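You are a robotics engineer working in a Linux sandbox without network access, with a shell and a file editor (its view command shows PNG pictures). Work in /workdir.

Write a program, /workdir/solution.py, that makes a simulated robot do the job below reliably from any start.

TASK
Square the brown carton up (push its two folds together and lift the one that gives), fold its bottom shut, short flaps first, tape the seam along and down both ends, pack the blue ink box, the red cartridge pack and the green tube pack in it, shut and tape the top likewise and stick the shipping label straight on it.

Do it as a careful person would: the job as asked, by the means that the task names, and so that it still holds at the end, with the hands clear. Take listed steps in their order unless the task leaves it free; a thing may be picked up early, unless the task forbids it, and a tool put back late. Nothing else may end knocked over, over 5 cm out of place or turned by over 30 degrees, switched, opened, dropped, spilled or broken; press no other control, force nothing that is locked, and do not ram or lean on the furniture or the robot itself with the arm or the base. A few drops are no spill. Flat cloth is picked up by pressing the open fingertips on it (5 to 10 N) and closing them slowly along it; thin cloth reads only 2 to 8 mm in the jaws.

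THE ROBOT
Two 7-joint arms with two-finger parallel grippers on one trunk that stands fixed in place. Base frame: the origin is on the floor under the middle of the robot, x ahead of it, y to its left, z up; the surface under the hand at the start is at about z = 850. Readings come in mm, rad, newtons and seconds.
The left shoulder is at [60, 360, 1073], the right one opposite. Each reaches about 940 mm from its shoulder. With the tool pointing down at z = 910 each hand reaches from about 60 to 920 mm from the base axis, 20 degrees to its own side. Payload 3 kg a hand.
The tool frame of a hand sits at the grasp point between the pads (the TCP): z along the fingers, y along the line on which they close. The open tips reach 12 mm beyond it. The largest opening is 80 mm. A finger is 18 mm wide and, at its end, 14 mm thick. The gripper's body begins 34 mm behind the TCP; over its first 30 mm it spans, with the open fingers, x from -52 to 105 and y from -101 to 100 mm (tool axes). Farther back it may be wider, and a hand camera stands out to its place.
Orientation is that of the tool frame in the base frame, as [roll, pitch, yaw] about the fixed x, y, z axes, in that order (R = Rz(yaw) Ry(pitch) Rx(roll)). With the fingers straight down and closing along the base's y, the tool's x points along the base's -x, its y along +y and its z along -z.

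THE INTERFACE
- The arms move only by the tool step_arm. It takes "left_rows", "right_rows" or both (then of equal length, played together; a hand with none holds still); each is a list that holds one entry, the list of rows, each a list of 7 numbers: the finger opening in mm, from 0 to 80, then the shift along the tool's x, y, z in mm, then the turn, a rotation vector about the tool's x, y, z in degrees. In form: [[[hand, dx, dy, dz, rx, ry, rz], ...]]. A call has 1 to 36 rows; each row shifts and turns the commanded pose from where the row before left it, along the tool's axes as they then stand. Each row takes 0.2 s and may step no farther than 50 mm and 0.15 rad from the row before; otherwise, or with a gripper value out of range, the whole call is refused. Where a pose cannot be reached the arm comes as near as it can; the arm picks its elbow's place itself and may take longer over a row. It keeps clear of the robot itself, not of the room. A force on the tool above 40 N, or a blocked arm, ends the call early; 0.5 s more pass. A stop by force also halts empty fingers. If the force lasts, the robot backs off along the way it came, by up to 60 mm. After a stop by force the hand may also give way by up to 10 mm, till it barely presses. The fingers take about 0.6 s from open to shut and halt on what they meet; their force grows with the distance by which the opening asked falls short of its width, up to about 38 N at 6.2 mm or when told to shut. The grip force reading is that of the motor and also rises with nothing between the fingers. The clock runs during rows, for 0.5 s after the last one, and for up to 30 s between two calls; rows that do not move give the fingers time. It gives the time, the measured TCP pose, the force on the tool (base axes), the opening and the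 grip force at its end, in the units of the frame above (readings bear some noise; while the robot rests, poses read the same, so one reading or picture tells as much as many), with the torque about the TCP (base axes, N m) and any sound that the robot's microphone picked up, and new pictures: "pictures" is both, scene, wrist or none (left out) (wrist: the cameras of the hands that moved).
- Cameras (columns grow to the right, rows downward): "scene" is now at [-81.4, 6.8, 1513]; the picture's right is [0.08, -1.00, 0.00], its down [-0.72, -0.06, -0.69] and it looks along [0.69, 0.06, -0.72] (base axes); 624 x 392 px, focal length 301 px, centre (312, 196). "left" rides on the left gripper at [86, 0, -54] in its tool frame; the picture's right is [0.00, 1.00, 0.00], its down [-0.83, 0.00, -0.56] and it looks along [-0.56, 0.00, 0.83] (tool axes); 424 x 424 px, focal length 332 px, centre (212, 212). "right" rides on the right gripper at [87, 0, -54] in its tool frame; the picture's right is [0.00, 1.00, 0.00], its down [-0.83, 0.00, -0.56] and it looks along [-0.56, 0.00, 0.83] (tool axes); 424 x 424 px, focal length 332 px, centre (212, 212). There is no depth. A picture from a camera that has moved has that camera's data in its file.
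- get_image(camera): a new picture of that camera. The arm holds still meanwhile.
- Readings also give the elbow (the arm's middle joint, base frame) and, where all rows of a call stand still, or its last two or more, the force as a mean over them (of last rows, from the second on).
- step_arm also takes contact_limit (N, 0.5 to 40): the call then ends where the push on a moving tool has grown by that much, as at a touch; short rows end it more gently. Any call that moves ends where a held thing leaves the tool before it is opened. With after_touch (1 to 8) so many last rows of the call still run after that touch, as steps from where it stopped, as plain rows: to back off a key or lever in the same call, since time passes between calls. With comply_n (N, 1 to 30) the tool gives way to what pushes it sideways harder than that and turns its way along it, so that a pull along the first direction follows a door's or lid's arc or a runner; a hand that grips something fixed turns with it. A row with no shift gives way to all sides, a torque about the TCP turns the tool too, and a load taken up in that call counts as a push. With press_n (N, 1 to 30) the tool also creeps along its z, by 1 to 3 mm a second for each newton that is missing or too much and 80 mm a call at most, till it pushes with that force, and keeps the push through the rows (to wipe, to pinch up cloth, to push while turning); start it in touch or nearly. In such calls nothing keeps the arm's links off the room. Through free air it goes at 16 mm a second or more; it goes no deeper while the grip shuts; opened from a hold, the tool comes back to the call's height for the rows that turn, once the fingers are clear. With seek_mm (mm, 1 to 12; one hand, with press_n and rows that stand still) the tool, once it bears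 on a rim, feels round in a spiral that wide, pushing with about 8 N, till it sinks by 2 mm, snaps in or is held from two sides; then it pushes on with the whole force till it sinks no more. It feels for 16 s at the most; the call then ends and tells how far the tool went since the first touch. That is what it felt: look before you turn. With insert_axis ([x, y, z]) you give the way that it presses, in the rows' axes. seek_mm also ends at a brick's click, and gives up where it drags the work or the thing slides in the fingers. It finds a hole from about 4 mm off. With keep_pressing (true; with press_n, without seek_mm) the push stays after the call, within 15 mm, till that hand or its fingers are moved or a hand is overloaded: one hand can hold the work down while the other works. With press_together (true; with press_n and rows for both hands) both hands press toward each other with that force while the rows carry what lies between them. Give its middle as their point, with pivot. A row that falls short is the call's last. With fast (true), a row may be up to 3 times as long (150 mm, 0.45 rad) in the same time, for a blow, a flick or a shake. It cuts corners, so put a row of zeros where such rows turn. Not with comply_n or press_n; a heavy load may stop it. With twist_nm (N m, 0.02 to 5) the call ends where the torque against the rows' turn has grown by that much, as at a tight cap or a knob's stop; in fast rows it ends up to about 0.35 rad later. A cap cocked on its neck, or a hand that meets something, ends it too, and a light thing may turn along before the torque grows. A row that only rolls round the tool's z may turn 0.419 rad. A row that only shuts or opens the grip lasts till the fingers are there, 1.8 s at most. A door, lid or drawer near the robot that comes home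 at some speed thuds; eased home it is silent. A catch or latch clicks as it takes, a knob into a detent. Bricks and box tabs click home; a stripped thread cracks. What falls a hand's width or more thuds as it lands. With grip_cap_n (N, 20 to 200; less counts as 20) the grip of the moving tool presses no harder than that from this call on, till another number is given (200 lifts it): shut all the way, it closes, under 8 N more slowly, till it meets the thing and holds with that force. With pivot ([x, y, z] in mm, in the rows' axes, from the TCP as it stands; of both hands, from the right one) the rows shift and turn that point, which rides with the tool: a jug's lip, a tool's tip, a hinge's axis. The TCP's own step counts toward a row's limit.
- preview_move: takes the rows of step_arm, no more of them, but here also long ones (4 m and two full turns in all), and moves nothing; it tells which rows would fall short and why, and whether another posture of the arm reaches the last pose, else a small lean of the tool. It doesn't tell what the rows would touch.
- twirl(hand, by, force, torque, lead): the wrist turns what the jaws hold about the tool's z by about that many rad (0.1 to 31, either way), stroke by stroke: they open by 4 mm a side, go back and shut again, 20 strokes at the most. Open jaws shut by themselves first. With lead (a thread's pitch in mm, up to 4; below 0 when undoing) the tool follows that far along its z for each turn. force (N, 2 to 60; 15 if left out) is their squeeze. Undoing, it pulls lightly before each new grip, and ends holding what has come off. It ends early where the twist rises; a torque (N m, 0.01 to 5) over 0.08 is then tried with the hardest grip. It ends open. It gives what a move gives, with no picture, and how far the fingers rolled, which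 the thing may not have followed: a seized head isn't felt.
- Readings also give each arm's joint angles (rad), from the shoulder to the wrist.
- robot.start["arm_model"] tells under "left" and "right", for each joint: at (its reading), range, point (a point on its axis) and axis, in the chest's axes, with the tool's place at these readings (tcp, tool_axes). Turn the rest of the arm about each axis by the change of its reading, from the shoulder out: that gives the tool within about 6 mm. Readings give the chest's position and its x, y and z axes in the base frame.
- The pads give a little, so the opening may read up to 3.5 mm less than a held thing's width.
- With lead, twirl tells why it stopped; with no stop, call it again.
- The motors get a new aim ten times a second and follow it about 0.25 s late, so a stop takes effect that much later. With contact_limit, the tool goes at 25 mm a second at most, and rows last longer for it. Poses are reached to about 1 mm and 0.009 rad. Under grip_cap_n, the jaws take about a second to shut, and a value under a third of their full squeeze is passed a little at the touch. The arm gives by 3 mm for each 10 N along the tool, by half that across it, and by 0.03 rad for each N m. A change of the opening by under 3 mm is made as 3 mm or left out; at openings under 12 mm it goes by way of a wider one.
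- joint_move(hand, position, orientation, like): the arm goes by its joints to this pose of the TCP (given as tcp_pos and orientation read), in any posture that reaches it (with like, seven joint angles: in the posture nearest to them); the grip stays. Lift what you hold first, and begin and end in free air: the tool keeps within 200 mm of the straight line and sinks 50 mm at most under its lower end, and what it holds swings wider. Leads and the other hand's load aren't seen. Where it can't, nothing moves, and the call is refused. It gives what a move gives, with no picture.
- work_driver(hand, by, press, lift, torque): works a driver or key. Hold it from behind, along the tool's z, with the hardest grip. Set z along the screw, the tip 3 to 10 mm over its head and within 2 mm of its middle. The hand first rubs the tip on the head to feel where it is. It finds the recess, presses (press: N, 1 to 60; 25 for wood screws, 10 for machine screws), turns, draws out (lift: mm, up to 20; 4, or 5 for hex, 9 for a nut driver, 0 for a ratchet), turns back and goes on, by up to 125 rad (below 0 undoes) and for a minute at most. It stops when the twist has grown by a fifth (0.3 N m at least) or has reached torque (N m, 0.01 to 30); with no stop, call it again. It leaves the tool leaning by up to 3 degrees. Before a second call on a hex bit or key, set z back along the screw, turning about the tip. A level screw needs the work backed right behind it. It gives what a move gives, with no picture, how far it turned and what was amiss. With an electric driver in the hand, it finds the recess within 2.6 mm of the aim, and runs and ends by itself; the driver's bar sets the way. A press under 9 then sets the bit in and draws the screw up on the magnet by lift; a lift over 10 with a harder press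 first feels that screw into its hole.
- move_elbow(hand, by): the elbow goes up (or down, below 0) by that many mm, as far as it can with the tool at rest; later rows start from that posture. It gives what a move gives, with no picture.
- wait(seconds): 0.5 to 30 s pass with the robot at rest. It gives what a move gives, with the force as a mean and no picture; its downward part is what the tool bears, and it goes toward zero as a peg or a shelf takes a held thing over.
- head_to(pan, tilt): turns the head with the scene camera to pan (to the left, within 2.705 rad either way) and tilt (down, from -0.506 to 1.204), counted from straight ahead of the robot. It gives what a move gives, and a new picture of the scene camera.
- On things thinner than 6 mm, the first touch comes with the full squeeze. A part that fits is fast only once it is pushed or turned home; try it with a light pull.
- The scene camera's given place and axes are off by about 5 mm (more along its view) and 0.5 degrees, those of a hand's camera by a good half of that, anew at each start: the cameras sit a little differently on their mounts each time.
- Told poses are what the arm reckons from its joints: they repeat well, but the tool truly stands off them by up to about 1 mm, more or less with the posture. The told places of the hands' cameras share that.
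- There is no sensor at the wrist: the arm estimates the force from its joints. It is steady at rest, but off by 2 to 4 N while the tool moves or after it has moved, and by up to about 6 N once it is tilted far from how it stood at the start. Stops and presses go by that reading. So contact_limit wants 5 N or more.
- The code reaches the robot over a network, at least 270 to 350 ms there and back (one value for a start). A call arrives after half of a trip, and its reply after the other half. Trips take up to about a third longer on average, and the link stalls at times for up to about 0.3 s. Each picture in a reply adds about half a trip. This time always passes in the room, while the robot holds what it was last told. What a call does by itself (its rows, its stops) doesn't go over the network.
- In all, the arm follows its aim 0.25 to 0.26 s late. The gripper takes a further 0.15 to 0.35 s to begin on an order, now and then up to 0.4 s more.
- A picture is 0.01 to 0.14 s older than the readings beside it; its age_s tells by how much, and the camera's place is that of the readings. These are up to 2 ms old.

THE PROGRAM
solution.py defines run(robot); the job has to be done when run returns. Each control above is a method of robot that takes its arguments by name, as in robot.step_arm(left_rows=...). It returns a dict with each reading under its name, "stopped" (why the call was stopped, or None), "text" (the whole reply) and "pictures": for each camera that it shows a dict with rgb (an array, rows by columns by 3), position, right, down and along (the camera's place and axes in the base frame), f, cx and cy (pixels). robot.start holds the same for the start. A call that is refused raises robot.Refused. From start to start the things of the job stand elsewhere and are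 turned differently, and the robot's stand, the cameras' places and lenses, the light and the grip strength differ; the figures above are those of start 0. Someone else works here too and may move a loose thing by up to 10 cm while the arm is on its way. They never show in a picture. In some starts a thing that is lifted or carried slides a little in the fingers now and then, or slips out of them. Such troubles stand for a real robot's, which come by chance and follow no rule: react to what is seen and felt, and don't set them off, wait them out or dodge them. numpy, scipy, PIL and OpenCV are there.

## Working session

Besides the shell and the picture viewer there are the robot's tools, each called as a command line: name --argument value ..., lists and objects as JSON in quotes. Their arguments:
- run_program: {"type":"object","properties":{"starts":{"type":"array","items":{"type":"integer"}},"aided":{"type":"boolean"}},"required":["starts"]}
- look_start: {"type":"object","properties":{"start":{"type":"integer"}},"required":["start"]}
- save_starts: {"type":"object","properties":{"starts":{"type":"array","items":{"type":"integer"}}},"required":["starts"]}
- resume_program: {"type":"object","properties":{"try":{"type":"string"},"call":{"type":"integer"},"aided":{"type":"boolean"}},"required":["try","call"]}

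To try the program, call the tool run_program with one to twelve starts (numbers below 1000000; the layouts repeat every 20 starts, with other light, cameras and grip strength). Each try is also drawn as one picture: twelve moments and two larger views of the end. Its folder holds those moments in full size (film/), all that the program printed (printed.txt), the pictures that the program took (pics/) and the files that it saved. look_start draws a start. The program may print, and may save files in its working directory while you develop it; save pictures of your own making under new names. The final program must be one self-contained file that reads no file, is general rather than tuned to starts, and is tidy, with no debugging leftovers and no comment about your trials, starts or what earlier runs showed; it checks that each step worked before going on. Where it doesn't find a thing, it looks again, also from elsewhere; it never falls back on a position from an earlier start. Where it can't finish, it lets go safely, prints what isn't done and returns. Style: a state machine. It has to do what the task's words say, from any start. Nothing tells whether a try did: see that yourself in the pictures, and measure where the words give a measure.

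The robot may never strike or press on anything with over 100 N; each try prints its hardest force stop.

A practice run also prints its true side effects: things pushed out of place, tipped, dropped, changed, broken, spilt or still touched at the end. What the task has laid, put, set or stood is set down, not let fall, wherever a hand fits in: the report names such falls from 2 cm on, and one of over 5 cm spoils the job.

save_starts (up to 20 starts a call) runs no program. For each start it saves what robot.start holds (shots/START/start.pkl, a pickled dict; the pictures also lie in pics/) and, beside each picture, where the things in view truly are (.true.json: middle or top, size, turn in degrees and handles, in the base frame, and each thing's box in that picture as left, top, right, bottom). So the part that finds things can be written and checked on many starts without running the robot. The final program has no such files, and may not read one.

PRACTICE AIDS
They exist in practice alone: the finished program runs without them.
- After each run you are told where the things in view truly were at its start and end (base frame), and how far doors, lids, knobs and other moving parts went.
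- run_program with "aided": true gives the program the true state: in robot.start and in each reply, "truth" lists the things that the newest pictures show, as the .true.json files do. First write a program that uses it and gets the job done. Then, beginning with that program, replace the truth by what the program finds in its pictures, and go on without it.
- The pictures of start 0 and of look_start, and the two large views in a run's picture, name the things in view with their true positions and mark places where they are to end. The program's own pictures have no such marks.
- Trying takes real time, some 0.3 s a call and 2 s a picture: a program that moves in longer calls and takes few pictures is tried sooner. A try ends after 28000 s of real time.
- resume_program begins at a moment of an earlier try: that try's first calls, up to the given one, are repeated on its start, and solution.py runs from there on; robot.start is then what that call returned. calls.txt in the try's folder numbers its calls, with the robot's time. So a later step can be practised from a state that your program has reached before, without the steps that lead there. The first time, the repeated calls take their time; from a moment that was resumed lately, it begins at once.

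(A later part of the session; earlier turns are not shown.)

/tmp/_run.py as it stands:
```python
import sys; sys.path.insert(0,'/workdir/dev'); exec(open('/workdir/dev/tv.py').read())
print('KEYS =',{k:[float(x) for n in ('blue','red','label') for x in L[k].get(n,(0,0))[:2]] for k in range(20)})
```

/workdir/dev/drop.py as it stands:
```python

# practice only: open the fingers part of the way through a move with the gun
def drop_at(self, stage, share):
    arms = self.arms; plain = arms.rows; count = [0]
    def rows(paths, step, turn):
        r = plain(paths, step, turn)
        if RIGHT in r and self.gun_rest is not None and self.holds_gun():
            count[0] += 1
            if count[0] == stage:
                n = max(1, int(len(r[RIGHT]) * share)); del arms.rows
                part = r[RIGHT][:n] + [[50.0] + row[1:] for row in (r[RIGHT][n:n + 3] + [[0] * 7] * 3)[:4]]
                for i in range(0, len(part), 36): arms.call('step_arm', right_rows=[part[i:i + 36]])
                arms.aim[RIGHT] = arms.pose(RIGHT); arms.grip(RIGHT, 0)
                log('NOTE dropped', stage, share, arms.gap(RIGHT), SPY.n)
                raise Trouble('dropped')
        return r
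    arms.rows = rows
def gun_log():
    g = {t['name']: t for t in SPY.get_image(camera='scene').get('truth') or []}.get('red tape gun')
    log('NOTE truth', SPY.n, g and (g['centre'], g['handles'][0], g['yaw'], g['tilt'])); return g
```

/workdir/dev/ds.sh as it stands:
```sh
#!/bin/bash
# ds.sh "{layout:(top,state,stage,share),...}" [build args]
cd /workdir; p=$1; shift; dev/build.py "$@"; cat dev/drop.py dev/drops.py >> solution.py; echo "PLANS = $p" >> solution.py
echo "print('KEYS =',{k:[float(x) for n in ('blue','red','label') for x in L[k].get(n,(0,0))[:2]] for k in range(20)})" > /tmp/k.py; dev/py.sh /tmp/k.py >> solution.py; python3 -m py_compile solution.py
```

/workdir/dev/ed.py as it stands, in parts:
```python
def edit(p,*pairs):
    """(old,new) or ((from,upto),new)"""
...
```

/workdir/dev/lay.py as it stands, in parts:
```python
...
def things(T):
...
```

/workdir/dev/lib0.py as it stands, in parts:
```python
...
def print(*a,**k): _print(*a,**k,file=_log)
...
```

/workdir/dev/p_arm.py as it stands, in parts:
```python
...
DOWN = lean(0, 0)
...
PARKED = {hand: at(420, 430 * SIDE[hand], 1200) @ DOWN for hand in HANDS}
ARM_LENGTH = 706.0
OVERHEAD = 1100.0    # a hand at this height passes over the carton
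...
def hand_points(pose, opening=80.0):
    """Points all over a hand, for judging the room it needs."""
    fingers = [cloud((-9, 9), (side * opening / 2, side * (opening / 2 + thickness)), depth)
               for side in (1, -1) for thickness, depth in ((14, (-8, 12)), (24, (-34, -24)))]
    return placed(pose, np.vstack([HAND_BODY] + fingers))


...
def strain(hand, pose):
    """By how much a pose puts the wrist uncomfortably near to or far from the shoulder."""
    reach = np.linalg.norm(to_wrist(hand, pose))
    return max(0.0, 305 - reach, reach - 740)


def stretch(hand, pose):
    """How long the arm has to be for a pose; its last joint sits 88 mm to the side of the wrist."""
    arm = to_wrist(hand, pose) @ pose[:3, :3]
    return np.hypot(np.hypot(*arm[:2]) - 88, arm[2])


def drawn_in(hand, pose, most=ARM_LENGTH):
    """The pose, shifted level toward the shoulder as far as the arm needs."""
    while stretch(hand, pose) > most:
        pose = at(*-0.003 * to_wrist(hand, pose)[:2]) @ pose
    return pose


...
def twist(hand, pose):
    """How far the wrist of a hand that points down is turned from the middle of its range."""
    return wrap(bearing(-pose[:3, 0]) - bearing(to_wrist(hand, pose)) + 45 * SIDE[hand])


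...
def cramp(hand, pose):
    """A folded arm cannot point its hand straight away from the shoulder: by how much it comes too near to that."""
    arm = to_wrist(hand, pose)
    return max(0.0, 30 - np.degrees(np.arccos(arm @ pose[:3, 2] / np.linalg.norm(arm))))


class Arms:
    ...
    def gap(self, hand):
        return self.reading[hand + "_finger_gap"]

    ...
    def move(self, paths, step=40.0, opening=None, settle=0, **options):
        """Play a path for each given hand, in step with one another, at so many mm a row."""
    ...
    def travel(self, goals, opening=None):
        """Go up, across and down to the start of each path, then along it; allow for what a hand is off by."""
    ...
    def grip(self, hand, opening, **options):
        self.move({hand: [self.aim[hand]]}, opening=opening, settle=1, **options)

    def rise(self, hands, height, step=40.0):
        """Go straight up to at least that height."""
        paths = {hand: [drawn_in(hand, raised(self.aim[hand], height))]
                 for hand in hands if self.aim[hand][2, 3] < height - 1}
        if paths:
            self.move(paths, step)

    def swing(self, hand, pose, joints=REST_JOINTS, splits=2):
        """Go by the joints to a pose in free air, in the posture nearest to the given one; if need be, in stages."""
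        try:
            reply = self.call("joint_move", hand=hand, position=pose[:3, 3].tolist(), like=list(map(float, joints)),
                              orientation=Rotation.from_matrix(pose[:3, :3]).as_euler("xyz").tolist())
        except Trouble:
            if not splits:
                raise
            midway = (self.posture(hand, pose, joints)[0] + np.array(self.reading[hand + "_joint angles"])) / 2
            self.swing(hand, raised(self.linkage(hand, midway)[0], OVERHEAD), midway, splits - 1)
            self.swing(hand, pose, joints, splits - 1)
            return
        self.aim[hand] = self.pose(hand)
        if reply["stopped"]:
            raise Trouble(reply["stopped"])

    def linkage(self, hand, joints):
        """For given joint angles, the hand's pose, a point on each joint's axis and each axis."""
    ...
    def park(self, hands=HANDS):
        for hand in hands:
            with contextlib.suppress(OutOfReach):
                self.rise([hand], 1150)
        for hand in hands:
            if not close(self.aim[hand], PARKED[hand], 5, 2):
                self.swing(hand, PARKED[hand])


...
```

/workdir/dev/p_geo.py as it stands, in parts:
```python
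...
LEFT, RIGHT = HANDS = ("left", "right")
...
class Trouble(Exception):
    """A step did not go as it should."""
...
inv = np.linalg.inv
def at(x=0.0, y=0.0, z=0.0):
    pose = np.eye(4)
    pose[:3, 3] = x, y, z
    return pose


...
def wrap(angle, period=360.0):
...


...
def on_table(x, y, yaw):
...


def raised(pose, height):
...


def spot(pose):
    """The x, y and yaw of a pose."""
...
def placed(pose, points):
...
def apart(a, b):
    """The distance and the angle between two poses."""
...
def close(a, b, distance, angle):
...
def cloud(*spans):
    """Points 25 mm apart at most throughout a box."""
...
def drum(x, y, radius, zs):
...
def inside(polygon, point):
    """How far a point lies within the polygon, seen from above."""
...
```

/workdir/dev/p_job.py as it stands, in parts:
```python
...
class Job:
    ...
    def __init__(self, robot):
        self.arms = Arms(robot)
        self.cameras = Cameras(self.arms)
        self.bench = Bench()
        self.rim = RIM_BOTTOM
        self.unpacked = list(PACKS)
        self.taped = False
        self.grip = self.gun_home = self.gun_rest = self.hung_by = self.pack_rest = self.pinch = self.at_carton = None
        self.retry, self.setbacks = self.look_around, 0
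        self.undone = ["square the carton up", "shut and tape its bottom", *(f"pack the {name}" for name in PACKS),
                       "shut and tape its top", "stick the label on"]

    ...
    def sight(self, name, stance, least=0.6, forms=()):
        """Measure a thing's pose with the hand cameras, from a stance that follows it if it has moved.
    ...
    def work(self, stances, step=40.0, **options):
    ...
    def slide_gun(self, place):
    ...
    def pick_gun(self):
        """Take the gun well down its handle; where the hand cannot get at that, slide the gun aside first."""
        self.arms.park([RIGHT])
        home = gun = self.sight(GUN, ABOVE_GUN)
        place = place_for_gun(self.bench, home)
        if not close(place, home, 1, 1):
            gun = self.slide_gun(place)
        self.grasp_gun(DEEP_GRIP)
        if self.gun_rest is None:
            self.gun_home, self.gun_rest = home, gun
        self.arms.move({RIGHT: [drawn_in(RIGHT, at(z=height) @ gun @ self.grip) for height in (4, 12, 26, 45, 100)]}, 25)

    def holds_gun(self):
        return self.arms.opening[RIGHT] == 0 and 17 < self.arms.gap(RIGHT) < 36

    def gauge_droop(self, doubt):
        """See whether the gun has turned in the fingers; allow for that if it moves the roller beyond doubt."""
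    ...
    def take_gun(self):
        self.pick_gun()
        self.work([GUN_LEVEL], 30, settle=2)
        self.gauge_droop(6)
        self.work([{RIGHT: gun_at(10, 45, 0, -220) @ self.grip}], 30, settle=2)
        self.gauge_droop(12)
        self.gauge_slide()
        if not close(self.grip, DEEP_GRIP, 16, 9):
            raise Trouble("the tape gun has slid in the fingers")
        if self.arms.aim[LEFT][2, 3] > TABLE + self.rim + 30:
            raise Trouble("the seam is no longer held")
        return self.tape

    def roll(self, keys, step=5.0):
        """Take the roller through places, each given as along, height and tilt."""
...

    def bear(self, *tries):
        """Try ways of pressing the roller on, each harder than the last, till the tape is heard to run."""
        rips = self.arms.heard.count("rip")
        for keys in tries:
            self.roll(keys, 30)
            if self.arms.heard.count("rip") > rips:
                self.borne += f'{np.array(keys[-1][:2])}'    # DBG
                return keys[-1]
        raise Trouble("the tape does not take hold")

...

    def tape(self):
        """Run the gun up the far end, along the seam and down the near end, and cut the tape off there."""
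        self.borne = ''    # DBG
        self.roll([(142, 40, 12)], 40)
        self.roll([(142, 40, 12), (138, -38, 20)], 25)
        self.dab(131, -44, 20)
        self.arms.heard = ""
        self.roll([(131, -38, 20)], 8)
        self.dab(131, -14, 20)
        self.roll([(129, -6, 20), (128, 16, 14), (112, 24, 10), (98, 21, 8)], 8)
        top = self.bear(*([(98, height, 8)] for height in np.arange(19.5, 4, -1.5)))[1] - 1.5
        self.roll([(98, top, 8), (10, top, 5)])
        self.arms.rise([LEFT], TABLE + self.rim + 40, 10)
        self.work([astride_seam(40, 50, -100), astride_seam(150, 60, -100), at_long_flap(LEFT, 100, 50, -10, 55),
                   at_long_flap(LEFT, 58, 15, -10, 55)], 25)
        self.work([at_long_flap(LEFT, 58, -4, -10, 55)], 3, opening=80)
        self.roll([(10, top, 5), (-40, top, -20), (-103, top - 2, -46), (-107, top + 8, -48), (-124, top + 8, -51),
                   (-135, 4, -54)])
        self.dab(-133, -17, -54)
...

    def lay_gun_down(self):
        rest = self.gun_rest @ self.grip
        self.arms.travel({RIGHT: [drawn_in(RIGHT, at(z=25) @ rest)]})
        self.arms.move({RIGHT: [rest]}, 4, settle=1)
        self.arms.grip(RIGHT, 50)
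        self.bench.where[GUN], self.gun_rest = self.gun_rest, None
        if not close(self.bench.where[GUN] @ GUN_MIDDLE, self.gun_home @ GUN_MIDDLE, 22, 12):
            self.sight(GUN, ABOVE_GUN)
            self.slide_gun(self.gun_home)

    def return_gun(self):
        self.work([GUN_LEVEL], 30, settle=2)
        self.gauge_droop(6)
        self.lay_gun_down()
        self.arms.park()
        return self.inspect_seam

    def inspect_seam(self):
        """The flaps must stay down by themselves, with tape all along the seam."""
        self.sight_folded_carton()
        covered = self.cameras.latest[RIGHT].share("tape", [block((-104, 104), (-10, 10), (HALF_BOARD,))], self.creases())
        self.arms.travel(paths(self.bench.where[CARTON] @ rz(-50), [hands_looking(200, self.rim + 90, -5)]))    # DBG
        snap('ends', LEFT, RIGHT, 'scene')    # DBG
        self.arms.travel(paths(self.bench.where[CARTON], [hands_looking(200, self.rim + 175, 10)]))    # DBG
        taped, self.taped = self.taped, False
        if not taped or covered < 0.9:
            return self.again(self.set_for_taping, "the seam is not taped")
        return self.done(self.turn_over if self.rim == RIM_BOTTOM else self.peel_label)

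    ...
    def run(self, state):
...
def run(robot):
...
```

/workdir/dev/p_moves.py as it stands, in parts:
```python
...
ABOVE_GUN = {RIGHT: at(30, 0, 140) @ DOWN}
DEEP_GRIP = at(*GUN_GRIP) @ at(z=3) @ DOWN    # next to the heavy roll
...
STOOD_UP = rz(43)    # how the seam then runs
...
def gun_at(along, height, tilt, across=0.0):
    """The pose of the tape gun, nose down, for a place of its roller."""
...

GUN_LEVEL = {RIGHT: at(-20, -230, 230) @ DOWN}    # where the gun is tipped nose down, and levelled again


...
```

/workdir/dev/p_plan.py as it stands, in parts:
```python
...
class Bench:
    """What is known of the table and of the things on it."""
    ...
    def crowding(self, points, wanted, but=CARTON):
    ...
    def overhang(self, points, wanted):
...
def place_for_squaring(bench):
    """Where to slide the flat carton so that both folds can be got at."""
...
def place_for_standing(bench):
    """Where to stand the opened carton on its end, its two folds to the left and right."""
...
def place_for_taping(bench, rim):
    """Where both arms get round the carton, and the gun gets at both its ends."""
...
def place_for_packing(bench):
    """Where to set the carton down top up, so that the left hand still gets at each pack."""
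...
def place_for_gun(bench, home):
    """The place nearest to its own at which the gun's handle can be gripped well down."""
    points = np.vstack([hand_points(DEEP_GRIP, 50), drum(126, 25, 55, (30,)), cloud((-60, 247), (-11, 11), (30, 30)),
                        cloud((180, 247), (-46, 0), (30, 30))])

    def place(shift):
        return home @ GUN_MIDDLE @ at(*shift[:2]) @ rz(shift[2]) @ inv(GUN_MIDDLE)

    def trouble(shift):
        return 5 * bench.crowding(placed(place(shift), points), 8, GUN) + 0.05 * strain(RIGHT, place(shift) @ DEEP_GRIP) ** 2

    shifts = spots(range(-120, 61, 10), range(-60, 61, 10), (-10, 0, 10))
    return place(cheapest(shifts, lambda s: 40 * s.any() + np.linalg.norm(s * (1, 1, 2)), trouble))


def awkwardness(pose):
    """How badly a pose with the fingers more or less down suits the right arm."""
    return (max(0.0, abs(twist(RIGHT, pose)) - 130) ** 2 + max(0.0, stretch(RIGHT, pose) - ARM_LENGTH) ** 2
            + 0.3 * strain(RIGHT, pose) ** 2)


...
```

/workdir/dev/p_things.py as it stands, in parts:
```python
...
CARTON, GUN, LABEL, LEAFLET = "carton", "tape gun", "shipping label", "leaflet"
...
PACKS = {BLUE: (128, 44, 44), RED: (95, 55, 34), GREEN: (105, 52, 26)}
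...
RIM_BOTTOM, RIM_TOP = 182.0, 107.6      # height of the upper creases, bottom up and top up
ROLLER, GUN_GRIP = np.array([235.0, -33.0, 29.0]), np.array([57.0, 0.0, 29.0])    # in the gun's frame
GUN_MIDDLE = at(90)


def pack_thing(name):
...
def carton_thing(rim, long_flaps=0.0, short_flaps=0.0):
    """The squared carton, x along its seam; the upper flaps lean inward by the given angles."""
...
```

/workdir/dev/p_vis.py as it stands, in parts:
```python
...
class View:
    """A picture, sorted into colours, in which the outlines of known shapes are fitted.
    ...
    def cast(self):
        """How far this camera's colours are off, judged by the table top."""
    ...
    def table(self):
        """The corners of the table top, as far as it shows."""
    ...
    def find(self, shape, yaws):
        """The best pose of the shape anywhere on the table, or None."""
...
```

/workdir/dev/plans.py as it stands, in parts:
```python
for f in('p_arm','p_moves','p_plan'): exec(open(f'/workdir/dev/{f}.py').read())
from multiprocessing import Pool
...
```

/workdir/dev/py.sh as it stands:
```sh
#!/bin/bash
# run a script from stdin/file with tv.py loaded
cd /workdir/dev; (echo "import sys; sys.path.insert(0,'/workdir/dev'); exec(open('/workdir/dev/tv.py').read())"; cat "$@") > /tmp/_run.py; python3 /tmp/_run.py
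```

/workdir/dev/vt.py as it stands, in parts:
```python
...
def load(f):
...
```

```bash
cd /workdir && cat > /tmp/ed1.py <<'EOF'
import sys; sys.path.insert(0,'/workdir/dev'); from ed import edit
edit('p_moves.py',
 ('''GUN_LEVEL = {RIGHT: at(-20, -230, 230) @ DOWN}    # where the gun is tipped nose down, and levelled again
''','''def tipping_gun(along, rim):
    """The gun beside the carton: level and then nose down, both low over the table, and lifted over the rim."""
    return at(along - 175, -250, 100 - rim), gun_at(along, 65 - rim, 0, -160), gun_at(along, 45, 0, -160)
'''))
edit('p_things.py',
 ('''GUN_MIDDLE = at(90)
''','''GUN_MIDDLE = at(90)
GUN_POINTS = np.vstack([cloud((-60, 247), (-11, 11), (30, 30)), drum(126, 25, 55, (30,)), cloud((180, 247), (-46, 0), (30, 30))])
'''))
edit('p_plan.py',
 ('''    points = np.vstack([hand_points(DEEP_GRIP, 50), drum(126, 25, 55, (30,)), cloud((-60, 247), (-11, 11), (30, 30)),
                        cloud((180, 247), (-46, 0), (30, 30))])
''','''    points = np.vstack([hand_points(DEEP_GRIP, 50), GUN_POINTS])
'''),
 ('''def awkwardness(''','''def way_for_tipping(bench, rim):
    """The gun's poses while it is tipped: in free space, and well away from the table's edge."""
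    creases = bench.where[CARTON] @ at(z=rim)

    def trouble(way):
        points = np.vstack([placed(pose, np.vstack([hand_points(DEEP_GRIP, 22), GUN_POINTS])) for pose in way])
        return (bench.crowding(points, 25, GUN) + sum(strain(RIGHT, pose @ DEEP_GRIP) ** 2 for pose in way)
                + 0.002 * bench.overhang([placed(pose, ROLLER) for pose in way], 300))

    return min(([creases @ pose for pose in tipping_gun(along, rim)] for along in range(60, 201, 20)), key=trouble)


def awkwardness('''))
edit('p_arm.py',
 ('''            midway = (self''','''            self.clear([hand])
            midway = (self'''),
 ('''raised(self.linkage(hand, midway)[0], OVERHEAD)''','''raised(self.linkage(hand, midway)[0], PARKED[hand][2, 3])'''),
 ('''    def swing(''','''    def clear(self, hands):
        """Go up out of everything's way, as far as each arm can."""
        for hand in hands:
            with contextlib.suppress(OutOfReach):
                self.rise([hand], 1150)

    def swing('''),
 ('''        for hand in hands:
            with contextlib.suppress(OutOfReach):
                self.rise([hand], 1150)
        for hand in hands:
            if not close''','''        self.clear(hands)
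        for hand in hands:
            if not close'''))
edit('p_job.py',
 ('''        self.work([GUN_LEVEL], 30, settle=2)
        self.gauge_droop(6)
        self.work([{RIGHT: gun_at(10, 45, 0, -220) @ self.grip}], 30, settle=2)
''','''        level, upright, lifted = way_for_tipping(self.bench, self.rim)
        self.carry_gun(level)
        self.gauge_droop(6)
        self.carry_gun(upright, lifted)
'''),
 ('''    def holds_gun(''','''    def carry_gun(self, *way):
        self.arms.move({RIGHT: [pose @ self.grip for pose in way]}, 30, settle=2)

    def holds_gun('''),
 (('    def bear(','    def tape('),
'''    def bear(self, tries):
        """Try ways of pressing the roller on, each harder than the last, till the tape is heard to run."""
        rips = self.arms.heard.count("rip")
        for keys in tries:
            self.roll(keys, 30)
            if self.arms.heard.count("rip") > rips:
                self.borne += f'{np.array(keys[-1][:2])}'    # DBG
                return keys[-1]
        raise Trouble("the tape does not take hold")

    def dab(self, clear, height, tilt):
        """Press the tape onto an end wall; briskly, since the handle slowly pries the fingers apart."""
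        def jab(depth):
            level = height + 7 * (self.arms.gap(RIGHT) - self.handle_gap)    # the roller sinks with the prying
            return [(clear, level + 5, tilt)] * 2 + [(clear - np.sign(clear) * depth, level, tilt)]

        self.roll(jab(0)[:1], 8)
        return self.bear(map(jab, (13, 19, 25, 30)))

'''),
 ('''        self.roll([(142, 40, 12)], 40)
''','''        self.handle_gap = self.arms.gap(RIGHT)
        self.roll([(142, 40, 12)], 40)
'''),
 ('''self.bear(*([(98, height, 8)] for height in np.arange(19.5, 4, -1.5)))''','''self.bear([(98, height, 8)] for height in np.arange(19.5, 4, -1.5))'''),
 (('    def lay_gun_down','    def inspect_seam'),
'''    def lay_gun_down(self):
        """Lay the gun where it was taken up, and slide it to its own place if it is not there."""
        rest = self.gun_rest @ self.grip
        self.arms.travel({RIGHT: [drawn_in(RIGHT, at(z=25) @ rest)]})
        self.arms.move({RIGHT: [rest]}, 4, settle=1)
        self.arms.grip(RIGHT, 50)
        self.bench.where[GUN] = self.gun_rest
        if not close(self.sight(GUN, ABOVE_GUN) @ GUN_MIDDLE, self.gun_home @ GUN_MIDDLE, 22, 12):
            self.slide_gun(self.gun_home)
        self.gun_rest = None
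        self.arms.park()

    def return_gun(self):
        level, upright, lifted = way_for_tipping(self.bench, self.rim)
        if self.arms.aim[RIGHT][2, 2] > -0.7:
            self.carry_gun(lifted, upright, level)
        self.gauge_droop(6)
        self.lay_gun_down()
        return self.inspect_seam

'''),
 ('''                self.lay_gun_down()
                self.arms.park()
''','''                self.lay_gun_down()
'''),
 ('''        self.grip = self.gun_home = self.gun_rest = self.hung_by = self.pack_rest = self.pinch = self.at_carton = None
''','''        self.gun_home = None    # the gun's own place
        self.gun_rest = self.pack_rest = None    # while a thing is taken up: where it can be put back
        self.grip = self.hung_by = self.handle_gap = None    # how the gun sits in the fingers
        self.pinch = self.at_carton = None    # how the label is held, and the arm's posture for laying it
'''),
 ('''        if self.gun_rest is None:
            self.gun_home, self.gun_rest = home, gun
''','''        if self.gun_rest is None:
            self.gun_rest = gun
'''),
 ('''        home = gun = self.sight(GUN, ABOVE_GUN)
        place = place_for_gun(self.bench, home)
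        if not close(place, home, 1, 1):
''','''        gun = self.sight(GUN, ABOVE_GUN)
        if self.gun_home is None:
            self.gun_home = gun
        place = place_for_gun(self.bench, gun)
        if not close(place, gun, 1, 1):
'''))
EOF
python3 /tmp/ed1.py; dev/build.py; cat dev/plans.py; grep -n "import\|exec" dev/tv.py
```

```text
1780 lines
for f in('p_arm','p_moves','p_plan'): exec(open(f'/workdir/dev/{f}.py').read())
from multiprocessing import Pool
def one(k):
    l=L[k]; b=Bench(); v=View(load(l['dir']+'/scene.pkl')); v=View(load(l['dir']+'/scene.pkl'),v.cast()); b.table=v.table()
    for n,t in b.things.items():
        p=v.find(t.shape,t.yaws)
        if p is not None: x,y,a=spot(p); b.where[n]=on_table(x,y,wrap(a,180) if n==CARTON else a)
    s=f'{k:2d} {len(b.where)} flat {spot(b.where[CARTON]).round()}'
    def rep(tag,p,rim=None):
        b.where[CARTON]=p; o=f' {tag}{spot(p).round().astype(int)}'
        if rim:
            near=p@at(z=rim)@gun_at(-134,-30,-52)@at(*GUN_GRIP)@DOWN
            load=np.vstack([cloud((-END, END), (-FLANK, FLANK), (0, 50)), cloud((200, 215), (-30, 30), (rim - 60, rim + 120))])
            o+=f'(s{strain(RIGHT,near):.0f} c{cramp(RIGHT,near):.0f} h{b.hardship(p,[hands_at_flanks(rim,92)],load):.0f})'
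        return o
    s+=rep('sq',place_for_squaring(b))+rep('st',place_for_standing(b)@STOOD_UP)+rep('tb',place_for_taping(b,RIM_BOTTOM),RIM_BOTTOM)
    g=b.where[GUN]; q=place_for_gun(b,g); s+=f' gun{spot(inv(g@at(90))@q@at(90)).round().astype(int)} r{np.linalg.norm(to_wrist(RIGHT,q@DEEP_GRIP)):.0f}'
    if all(n in b.where for n in PACKS): s+=rep('pk',place_for_packing(b))
    for n in PACKS: b.where.pop(n,None)
    s+=rep('tt',place_for_taping(b,RIM_TOP),RIM_TOP)
    return ' '.join(s.replace('. ',' ').replace('[ ','[').split())
with Pool(6) as P: print('\n'.join(P.map(one,sorted(L))))
1:import time,pickle,glob,os
2:from lay import L,things
4:    if os.path.exists(f'/workdir/dev/{f}.py'): exec(open(f'/workdir/dev/{f}.py').read())
5:from vt import load,show
55:exec(open('/workdir/dev/ends.py').read())
```

```bash
cd /workdir && cat > dev/plans.py <<'EOF'
for f in('p_arm','p_moves','p_plan'): exec(open(f'/workdir/dev/{f}.py').read())
from multiprocessing import Pool
def one(k):
    l=L[k]; b=Bench(); v=View(load(l['dir']+'/scene.pkl')); v=View(load(l['dir']+'/scene.pkl'),v.cast()); b.table=v.table()
    for n,t in b.things.items():
        p=v.find(t.shape,t.yaws)
        if p is not None: x,y,a=spot(p); b.where[n]=on_table(x,y,wrap(a,180) if n==CARTON else a)
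    s=f'{k:2d} {len(b.where)}'
    def rep(tag,p,rim=None):
        b.where[CARTON]=p; o=f' {tag}{spot(p).round().astype(int)}'
        if rim:
            b.things[CARTON]=carton_thing(rim,90,90)
            w=way_for_tipping(b,rim); pts=np.vstack([placed(pose, np.vstack([hand_points(DEEP_GRIP, 22), GUN_POINTS])) for pose in w])
            o+=f" al{placed(inv(p)@w[1],ROLLER)[0]:.0f} edge{[round(inside(b.table,placed(q,ROLLER))) for q in w[:2]]} cr{b.crowding(pts,25,GUN):.0f} st{[round(stretch(RIGHT,q@DEEP_GRIP)) for q in w]} cp{cramp(RIGHT,w[1]@DEEP_GRIP):.0f}"
            return o
        return ''
    s+=rep('sq',place_for_squaring(b))+rep('st',place_for_standing(b)@STOOD_UP)+rep('tb',place_for_taping(b,RIM_BOTTOM),RIM_BOTTOM)
    if all(n in b.where for n in PACKS): s+=rep('pk',place_for_packing(b))
    for n in PACKS: b.where.pop(n,None)
    s+=rep('tt',place_for_taping(b,RIM_TOP),RIM_TOP)
    return ' '.join(s.replace('. ',' ').replace('[ ','[').split())
with Pool(2) as P: print('\n'.join(P.map(one,sorted(L))))
EOF
dev/py.sh dev/plans.py
```

```text
cat: dev/plans.py: No such file or directory
```

```bash
cd /workdir && dev/py.sh /workdir/dev/plans.py
```

```text
0 7 tb[570 0 -8] al200 edge[101, 162] cr0 st[491, 603, 627] cp0 tt[570 10 -8] al200 edge[108, 169] cr0 st[493, 603, 611] cp0
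1 7 tb[560 10 -8] al100 edge[345, 302] cr0 st[394, 493, 521] cp0 tt[570 10 -8] al100 edge[354, 312] cr0 st[403, 503, 513] cp0
2 7 tb[560 10 -8] al100 edge[343, 300] cr0 st[394, 493, 521] cp0 tt[520 50 -8] al140 edge[342, 300] cr0 st[404, 494, 504] cp0
3 7 tb[560 10 -8] al120 edge[358, 316] cr0 st[412, 513, 540] cp0 tt[560 0 -10] al120 edge[347, 309] cr0 st[402, 500, 510] cp0
4 7 tb[560 10 -8] al200 edge[104, 164] cr0 st[484, 593, 617] cp0 tt[570 -10 -10] al200 edge[83, 148] cr0 st[481, 590, 599] cp0
5 7 tb[560 10 -8] al120 edge[352, 319] cr0 st[412, 513, 540] cp0 tt[560 0 -10] al120 edge[349, 312] cr0 st[402, 500, 510] cp0
6 7 tb[560 10 -8] al120 edge[362, 319] cr0 st[412, 513, 540] cp0 tt[540 40 -8] al140 edge[362, 319] cr0 st[419, 514, 523] cp0
7 7 tb[560 10 -8] al80 edge[361, 319] cr0 st[377, 474, 502] cp0 tt[540 40 -8] al100 edge[361, 319] cr0 st[385, 474, 484] cp0
8 7 tb[560 10 -8] al160 edge[356, 314] cr0 st[447, 553, 578] cp0 tt[570 10 -8] al140 edge[346, 304] cr0 st[439, 543, 552] cp0
9 7 tb[560 10 -8] al160 edge[353, 312] cr0 st[447, 553, 578] cp0 tt[570 10 -8] al140 edge[343, 302] cr0 st[439, 543, 552] cp0
10 7 tb[490 60 -4] al60 edge[352, 301] cr0 st[329, 413, 445] cp0 tt[460 110 0] al80 edge[343, 302] cr0 st[355, 437, 448] cp0
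11 7 tb[560 10 -8] al100 edge[348, 306] cr0 st[394, 493, 521] cp0 tt[570 10 -8] al100 edge[352, 316] cr0 st[403, 503, 513] cp0
12 7 tb[560 10 -8] al60 edge[353, 311] cr0 st[359, 454, 484] cp0 tt[540 40 -8] al80 edge[353, 310] cr0 st[368, 455, 465] cp0
13 7 tb[570 0 -8] al200 edge[350, 308] cr0 st[491, 603, 627] cp0 tt[570 0 -8] al200 edge[350, 308] cr0 st[491, 603, 611] cp0
14 7 tb[550 20 -8] al60 edge[342, 300] cr0 st[353, 444, 474] cp0 tt[520 50 -8] al100 edge[352, 310] cr0 st[370, 455, 465] cp0
15 7 tb[520 10 -12] al60 edge[342, 308] cr0 st[312, 389, 422] cp0 tt[520 100 0] al60 edge[306, 343] cr0 st[384, 474, 484] cp0
16 7 tb[480 60 -4] al80 edge[330, 318] cr0 st[336, 422, 454] cp0 tt[460 110 0] al80 edge[330, 310] cr0 st[355, 437, 448] cp0
17 7 tb[530 40 -8] al60 edge[346, 335] cr0 st[343, 425, 456] cp0 tt[500 80 -4] al60 edge[355, 316] cr0 st[345, 426, 437] cp0
18 7 tb[560 10 -8] al60 edge[343, 301] cr0 st[359, 454, 484] cp0 tt[540 40 -8] al80 edge[343, 301] cr0 st[368, 455, 465] cp0
19 7 tb[560 10 -8] al100 edge[344, 302] cr0 st[394, 493, 521] cp0 tt[540 40 -8] al120 edge[344, 302] cr0 st[401, 494, 504] cp0
```

```bash
cd /workdir && cat > /tmp/ed1.py <<'EOF'
import sys; sys.path.insert(0,'/workdir/dev'); from ed import edit
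edit('p_moves.py',
 ('def tipping_gun(along, rim):','def tipping_gun(along, behind, rim):'),('at(along - 175, -250','at(along - behind, -250'))
edit('p_plan.py',
 (('        return (bench.crowding(points, 25, GUN) + sum(strain','def awkwardness'),
'''        return (bench.crowding(points, 25, GUN) + sum(hard_to_reach(RIGHT, pose @ DEEP_GRIP) for pose in way)
                + 0.002 * bench.overhang([placed(pose, ROLLER) for pose in way], 300))

    options = itertools.product((175, 55), range(60, 261, 20))
    return min(([creases @ pose for pose in tipping_gun(along, behind, rim)] for behind, along in options), key=trouble)


'''),
 ('''    return (max(0.0, abs(twist(RIGHT, pose)) - 130) ** 2 + max(0.0, stretch(RIGHT, pose) - ARM_LENGTH) ** 2
            + 0.3 * strain(RIGHT, pose) ** 2)
''','''    return max(0.0, abs(twist(RIGHT, pose)) - 130) ** 2 + hard_to_reach(RIGHT, pose)
'''))
edit('p_arm.py',
 ('''def drawn_in(''','''def hard_to_reach(hand, pose):
    return max(0.0, stretch(hand, pose) - ARM_LENGTH) ** 2 + 0.3 * strain(hand, pose) ** 2


def drawn_in('''))
EOF
python3 /tmp/ed1.py; dev/py.sh /workdir/dev/plans.py | grep -E '^(0|4|15|17|3) '; dev/ds.sh "{0:(0,'take_gun',2,0.6),4:(1,'take_gun',3,0.5),15:(0,'take_gun',3,0.65),13:(1,'take_gun',3,0.95)}"
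```

```text
0 7 tb[570 0 -8] al220 edge[187, 174] cr0 st[623, 623, 646] cp0 tt[570 10 -8] al240 edge[206, 193] cr0 st[643, 642, 650] cp0
3 7 tb[560 10 -8] al120 edge[358, 316] cr0 st[412, 513, 540] cp0 tt[560 0 -10] al120 edge[347, 309] cr0 st[402, 500, 510] cp0
4 7 tb[560 10 -8] al240 edge[199, 189] cr0 st[633, 632, 655] cp0 tt[570 -10 -10] al260 edge[185, 184] cr0 st[649, 650, 658] cp0
15 7 tb[520 10 -12] al60 edge[342, 308] cr0 st[312, 389, 422] cp0 tt[520 100 0] al60 edge[306, 343] cr0 st[384, 474, 484] cp0
17 7 tb[530 40 -8] al60 edge[346, 335] cr0 st[343, 425, 456] cp0 tt[500 80 -4] al60 edge[355, 316] cr0 st[345, 426, 437] cp0
1784 lines
```

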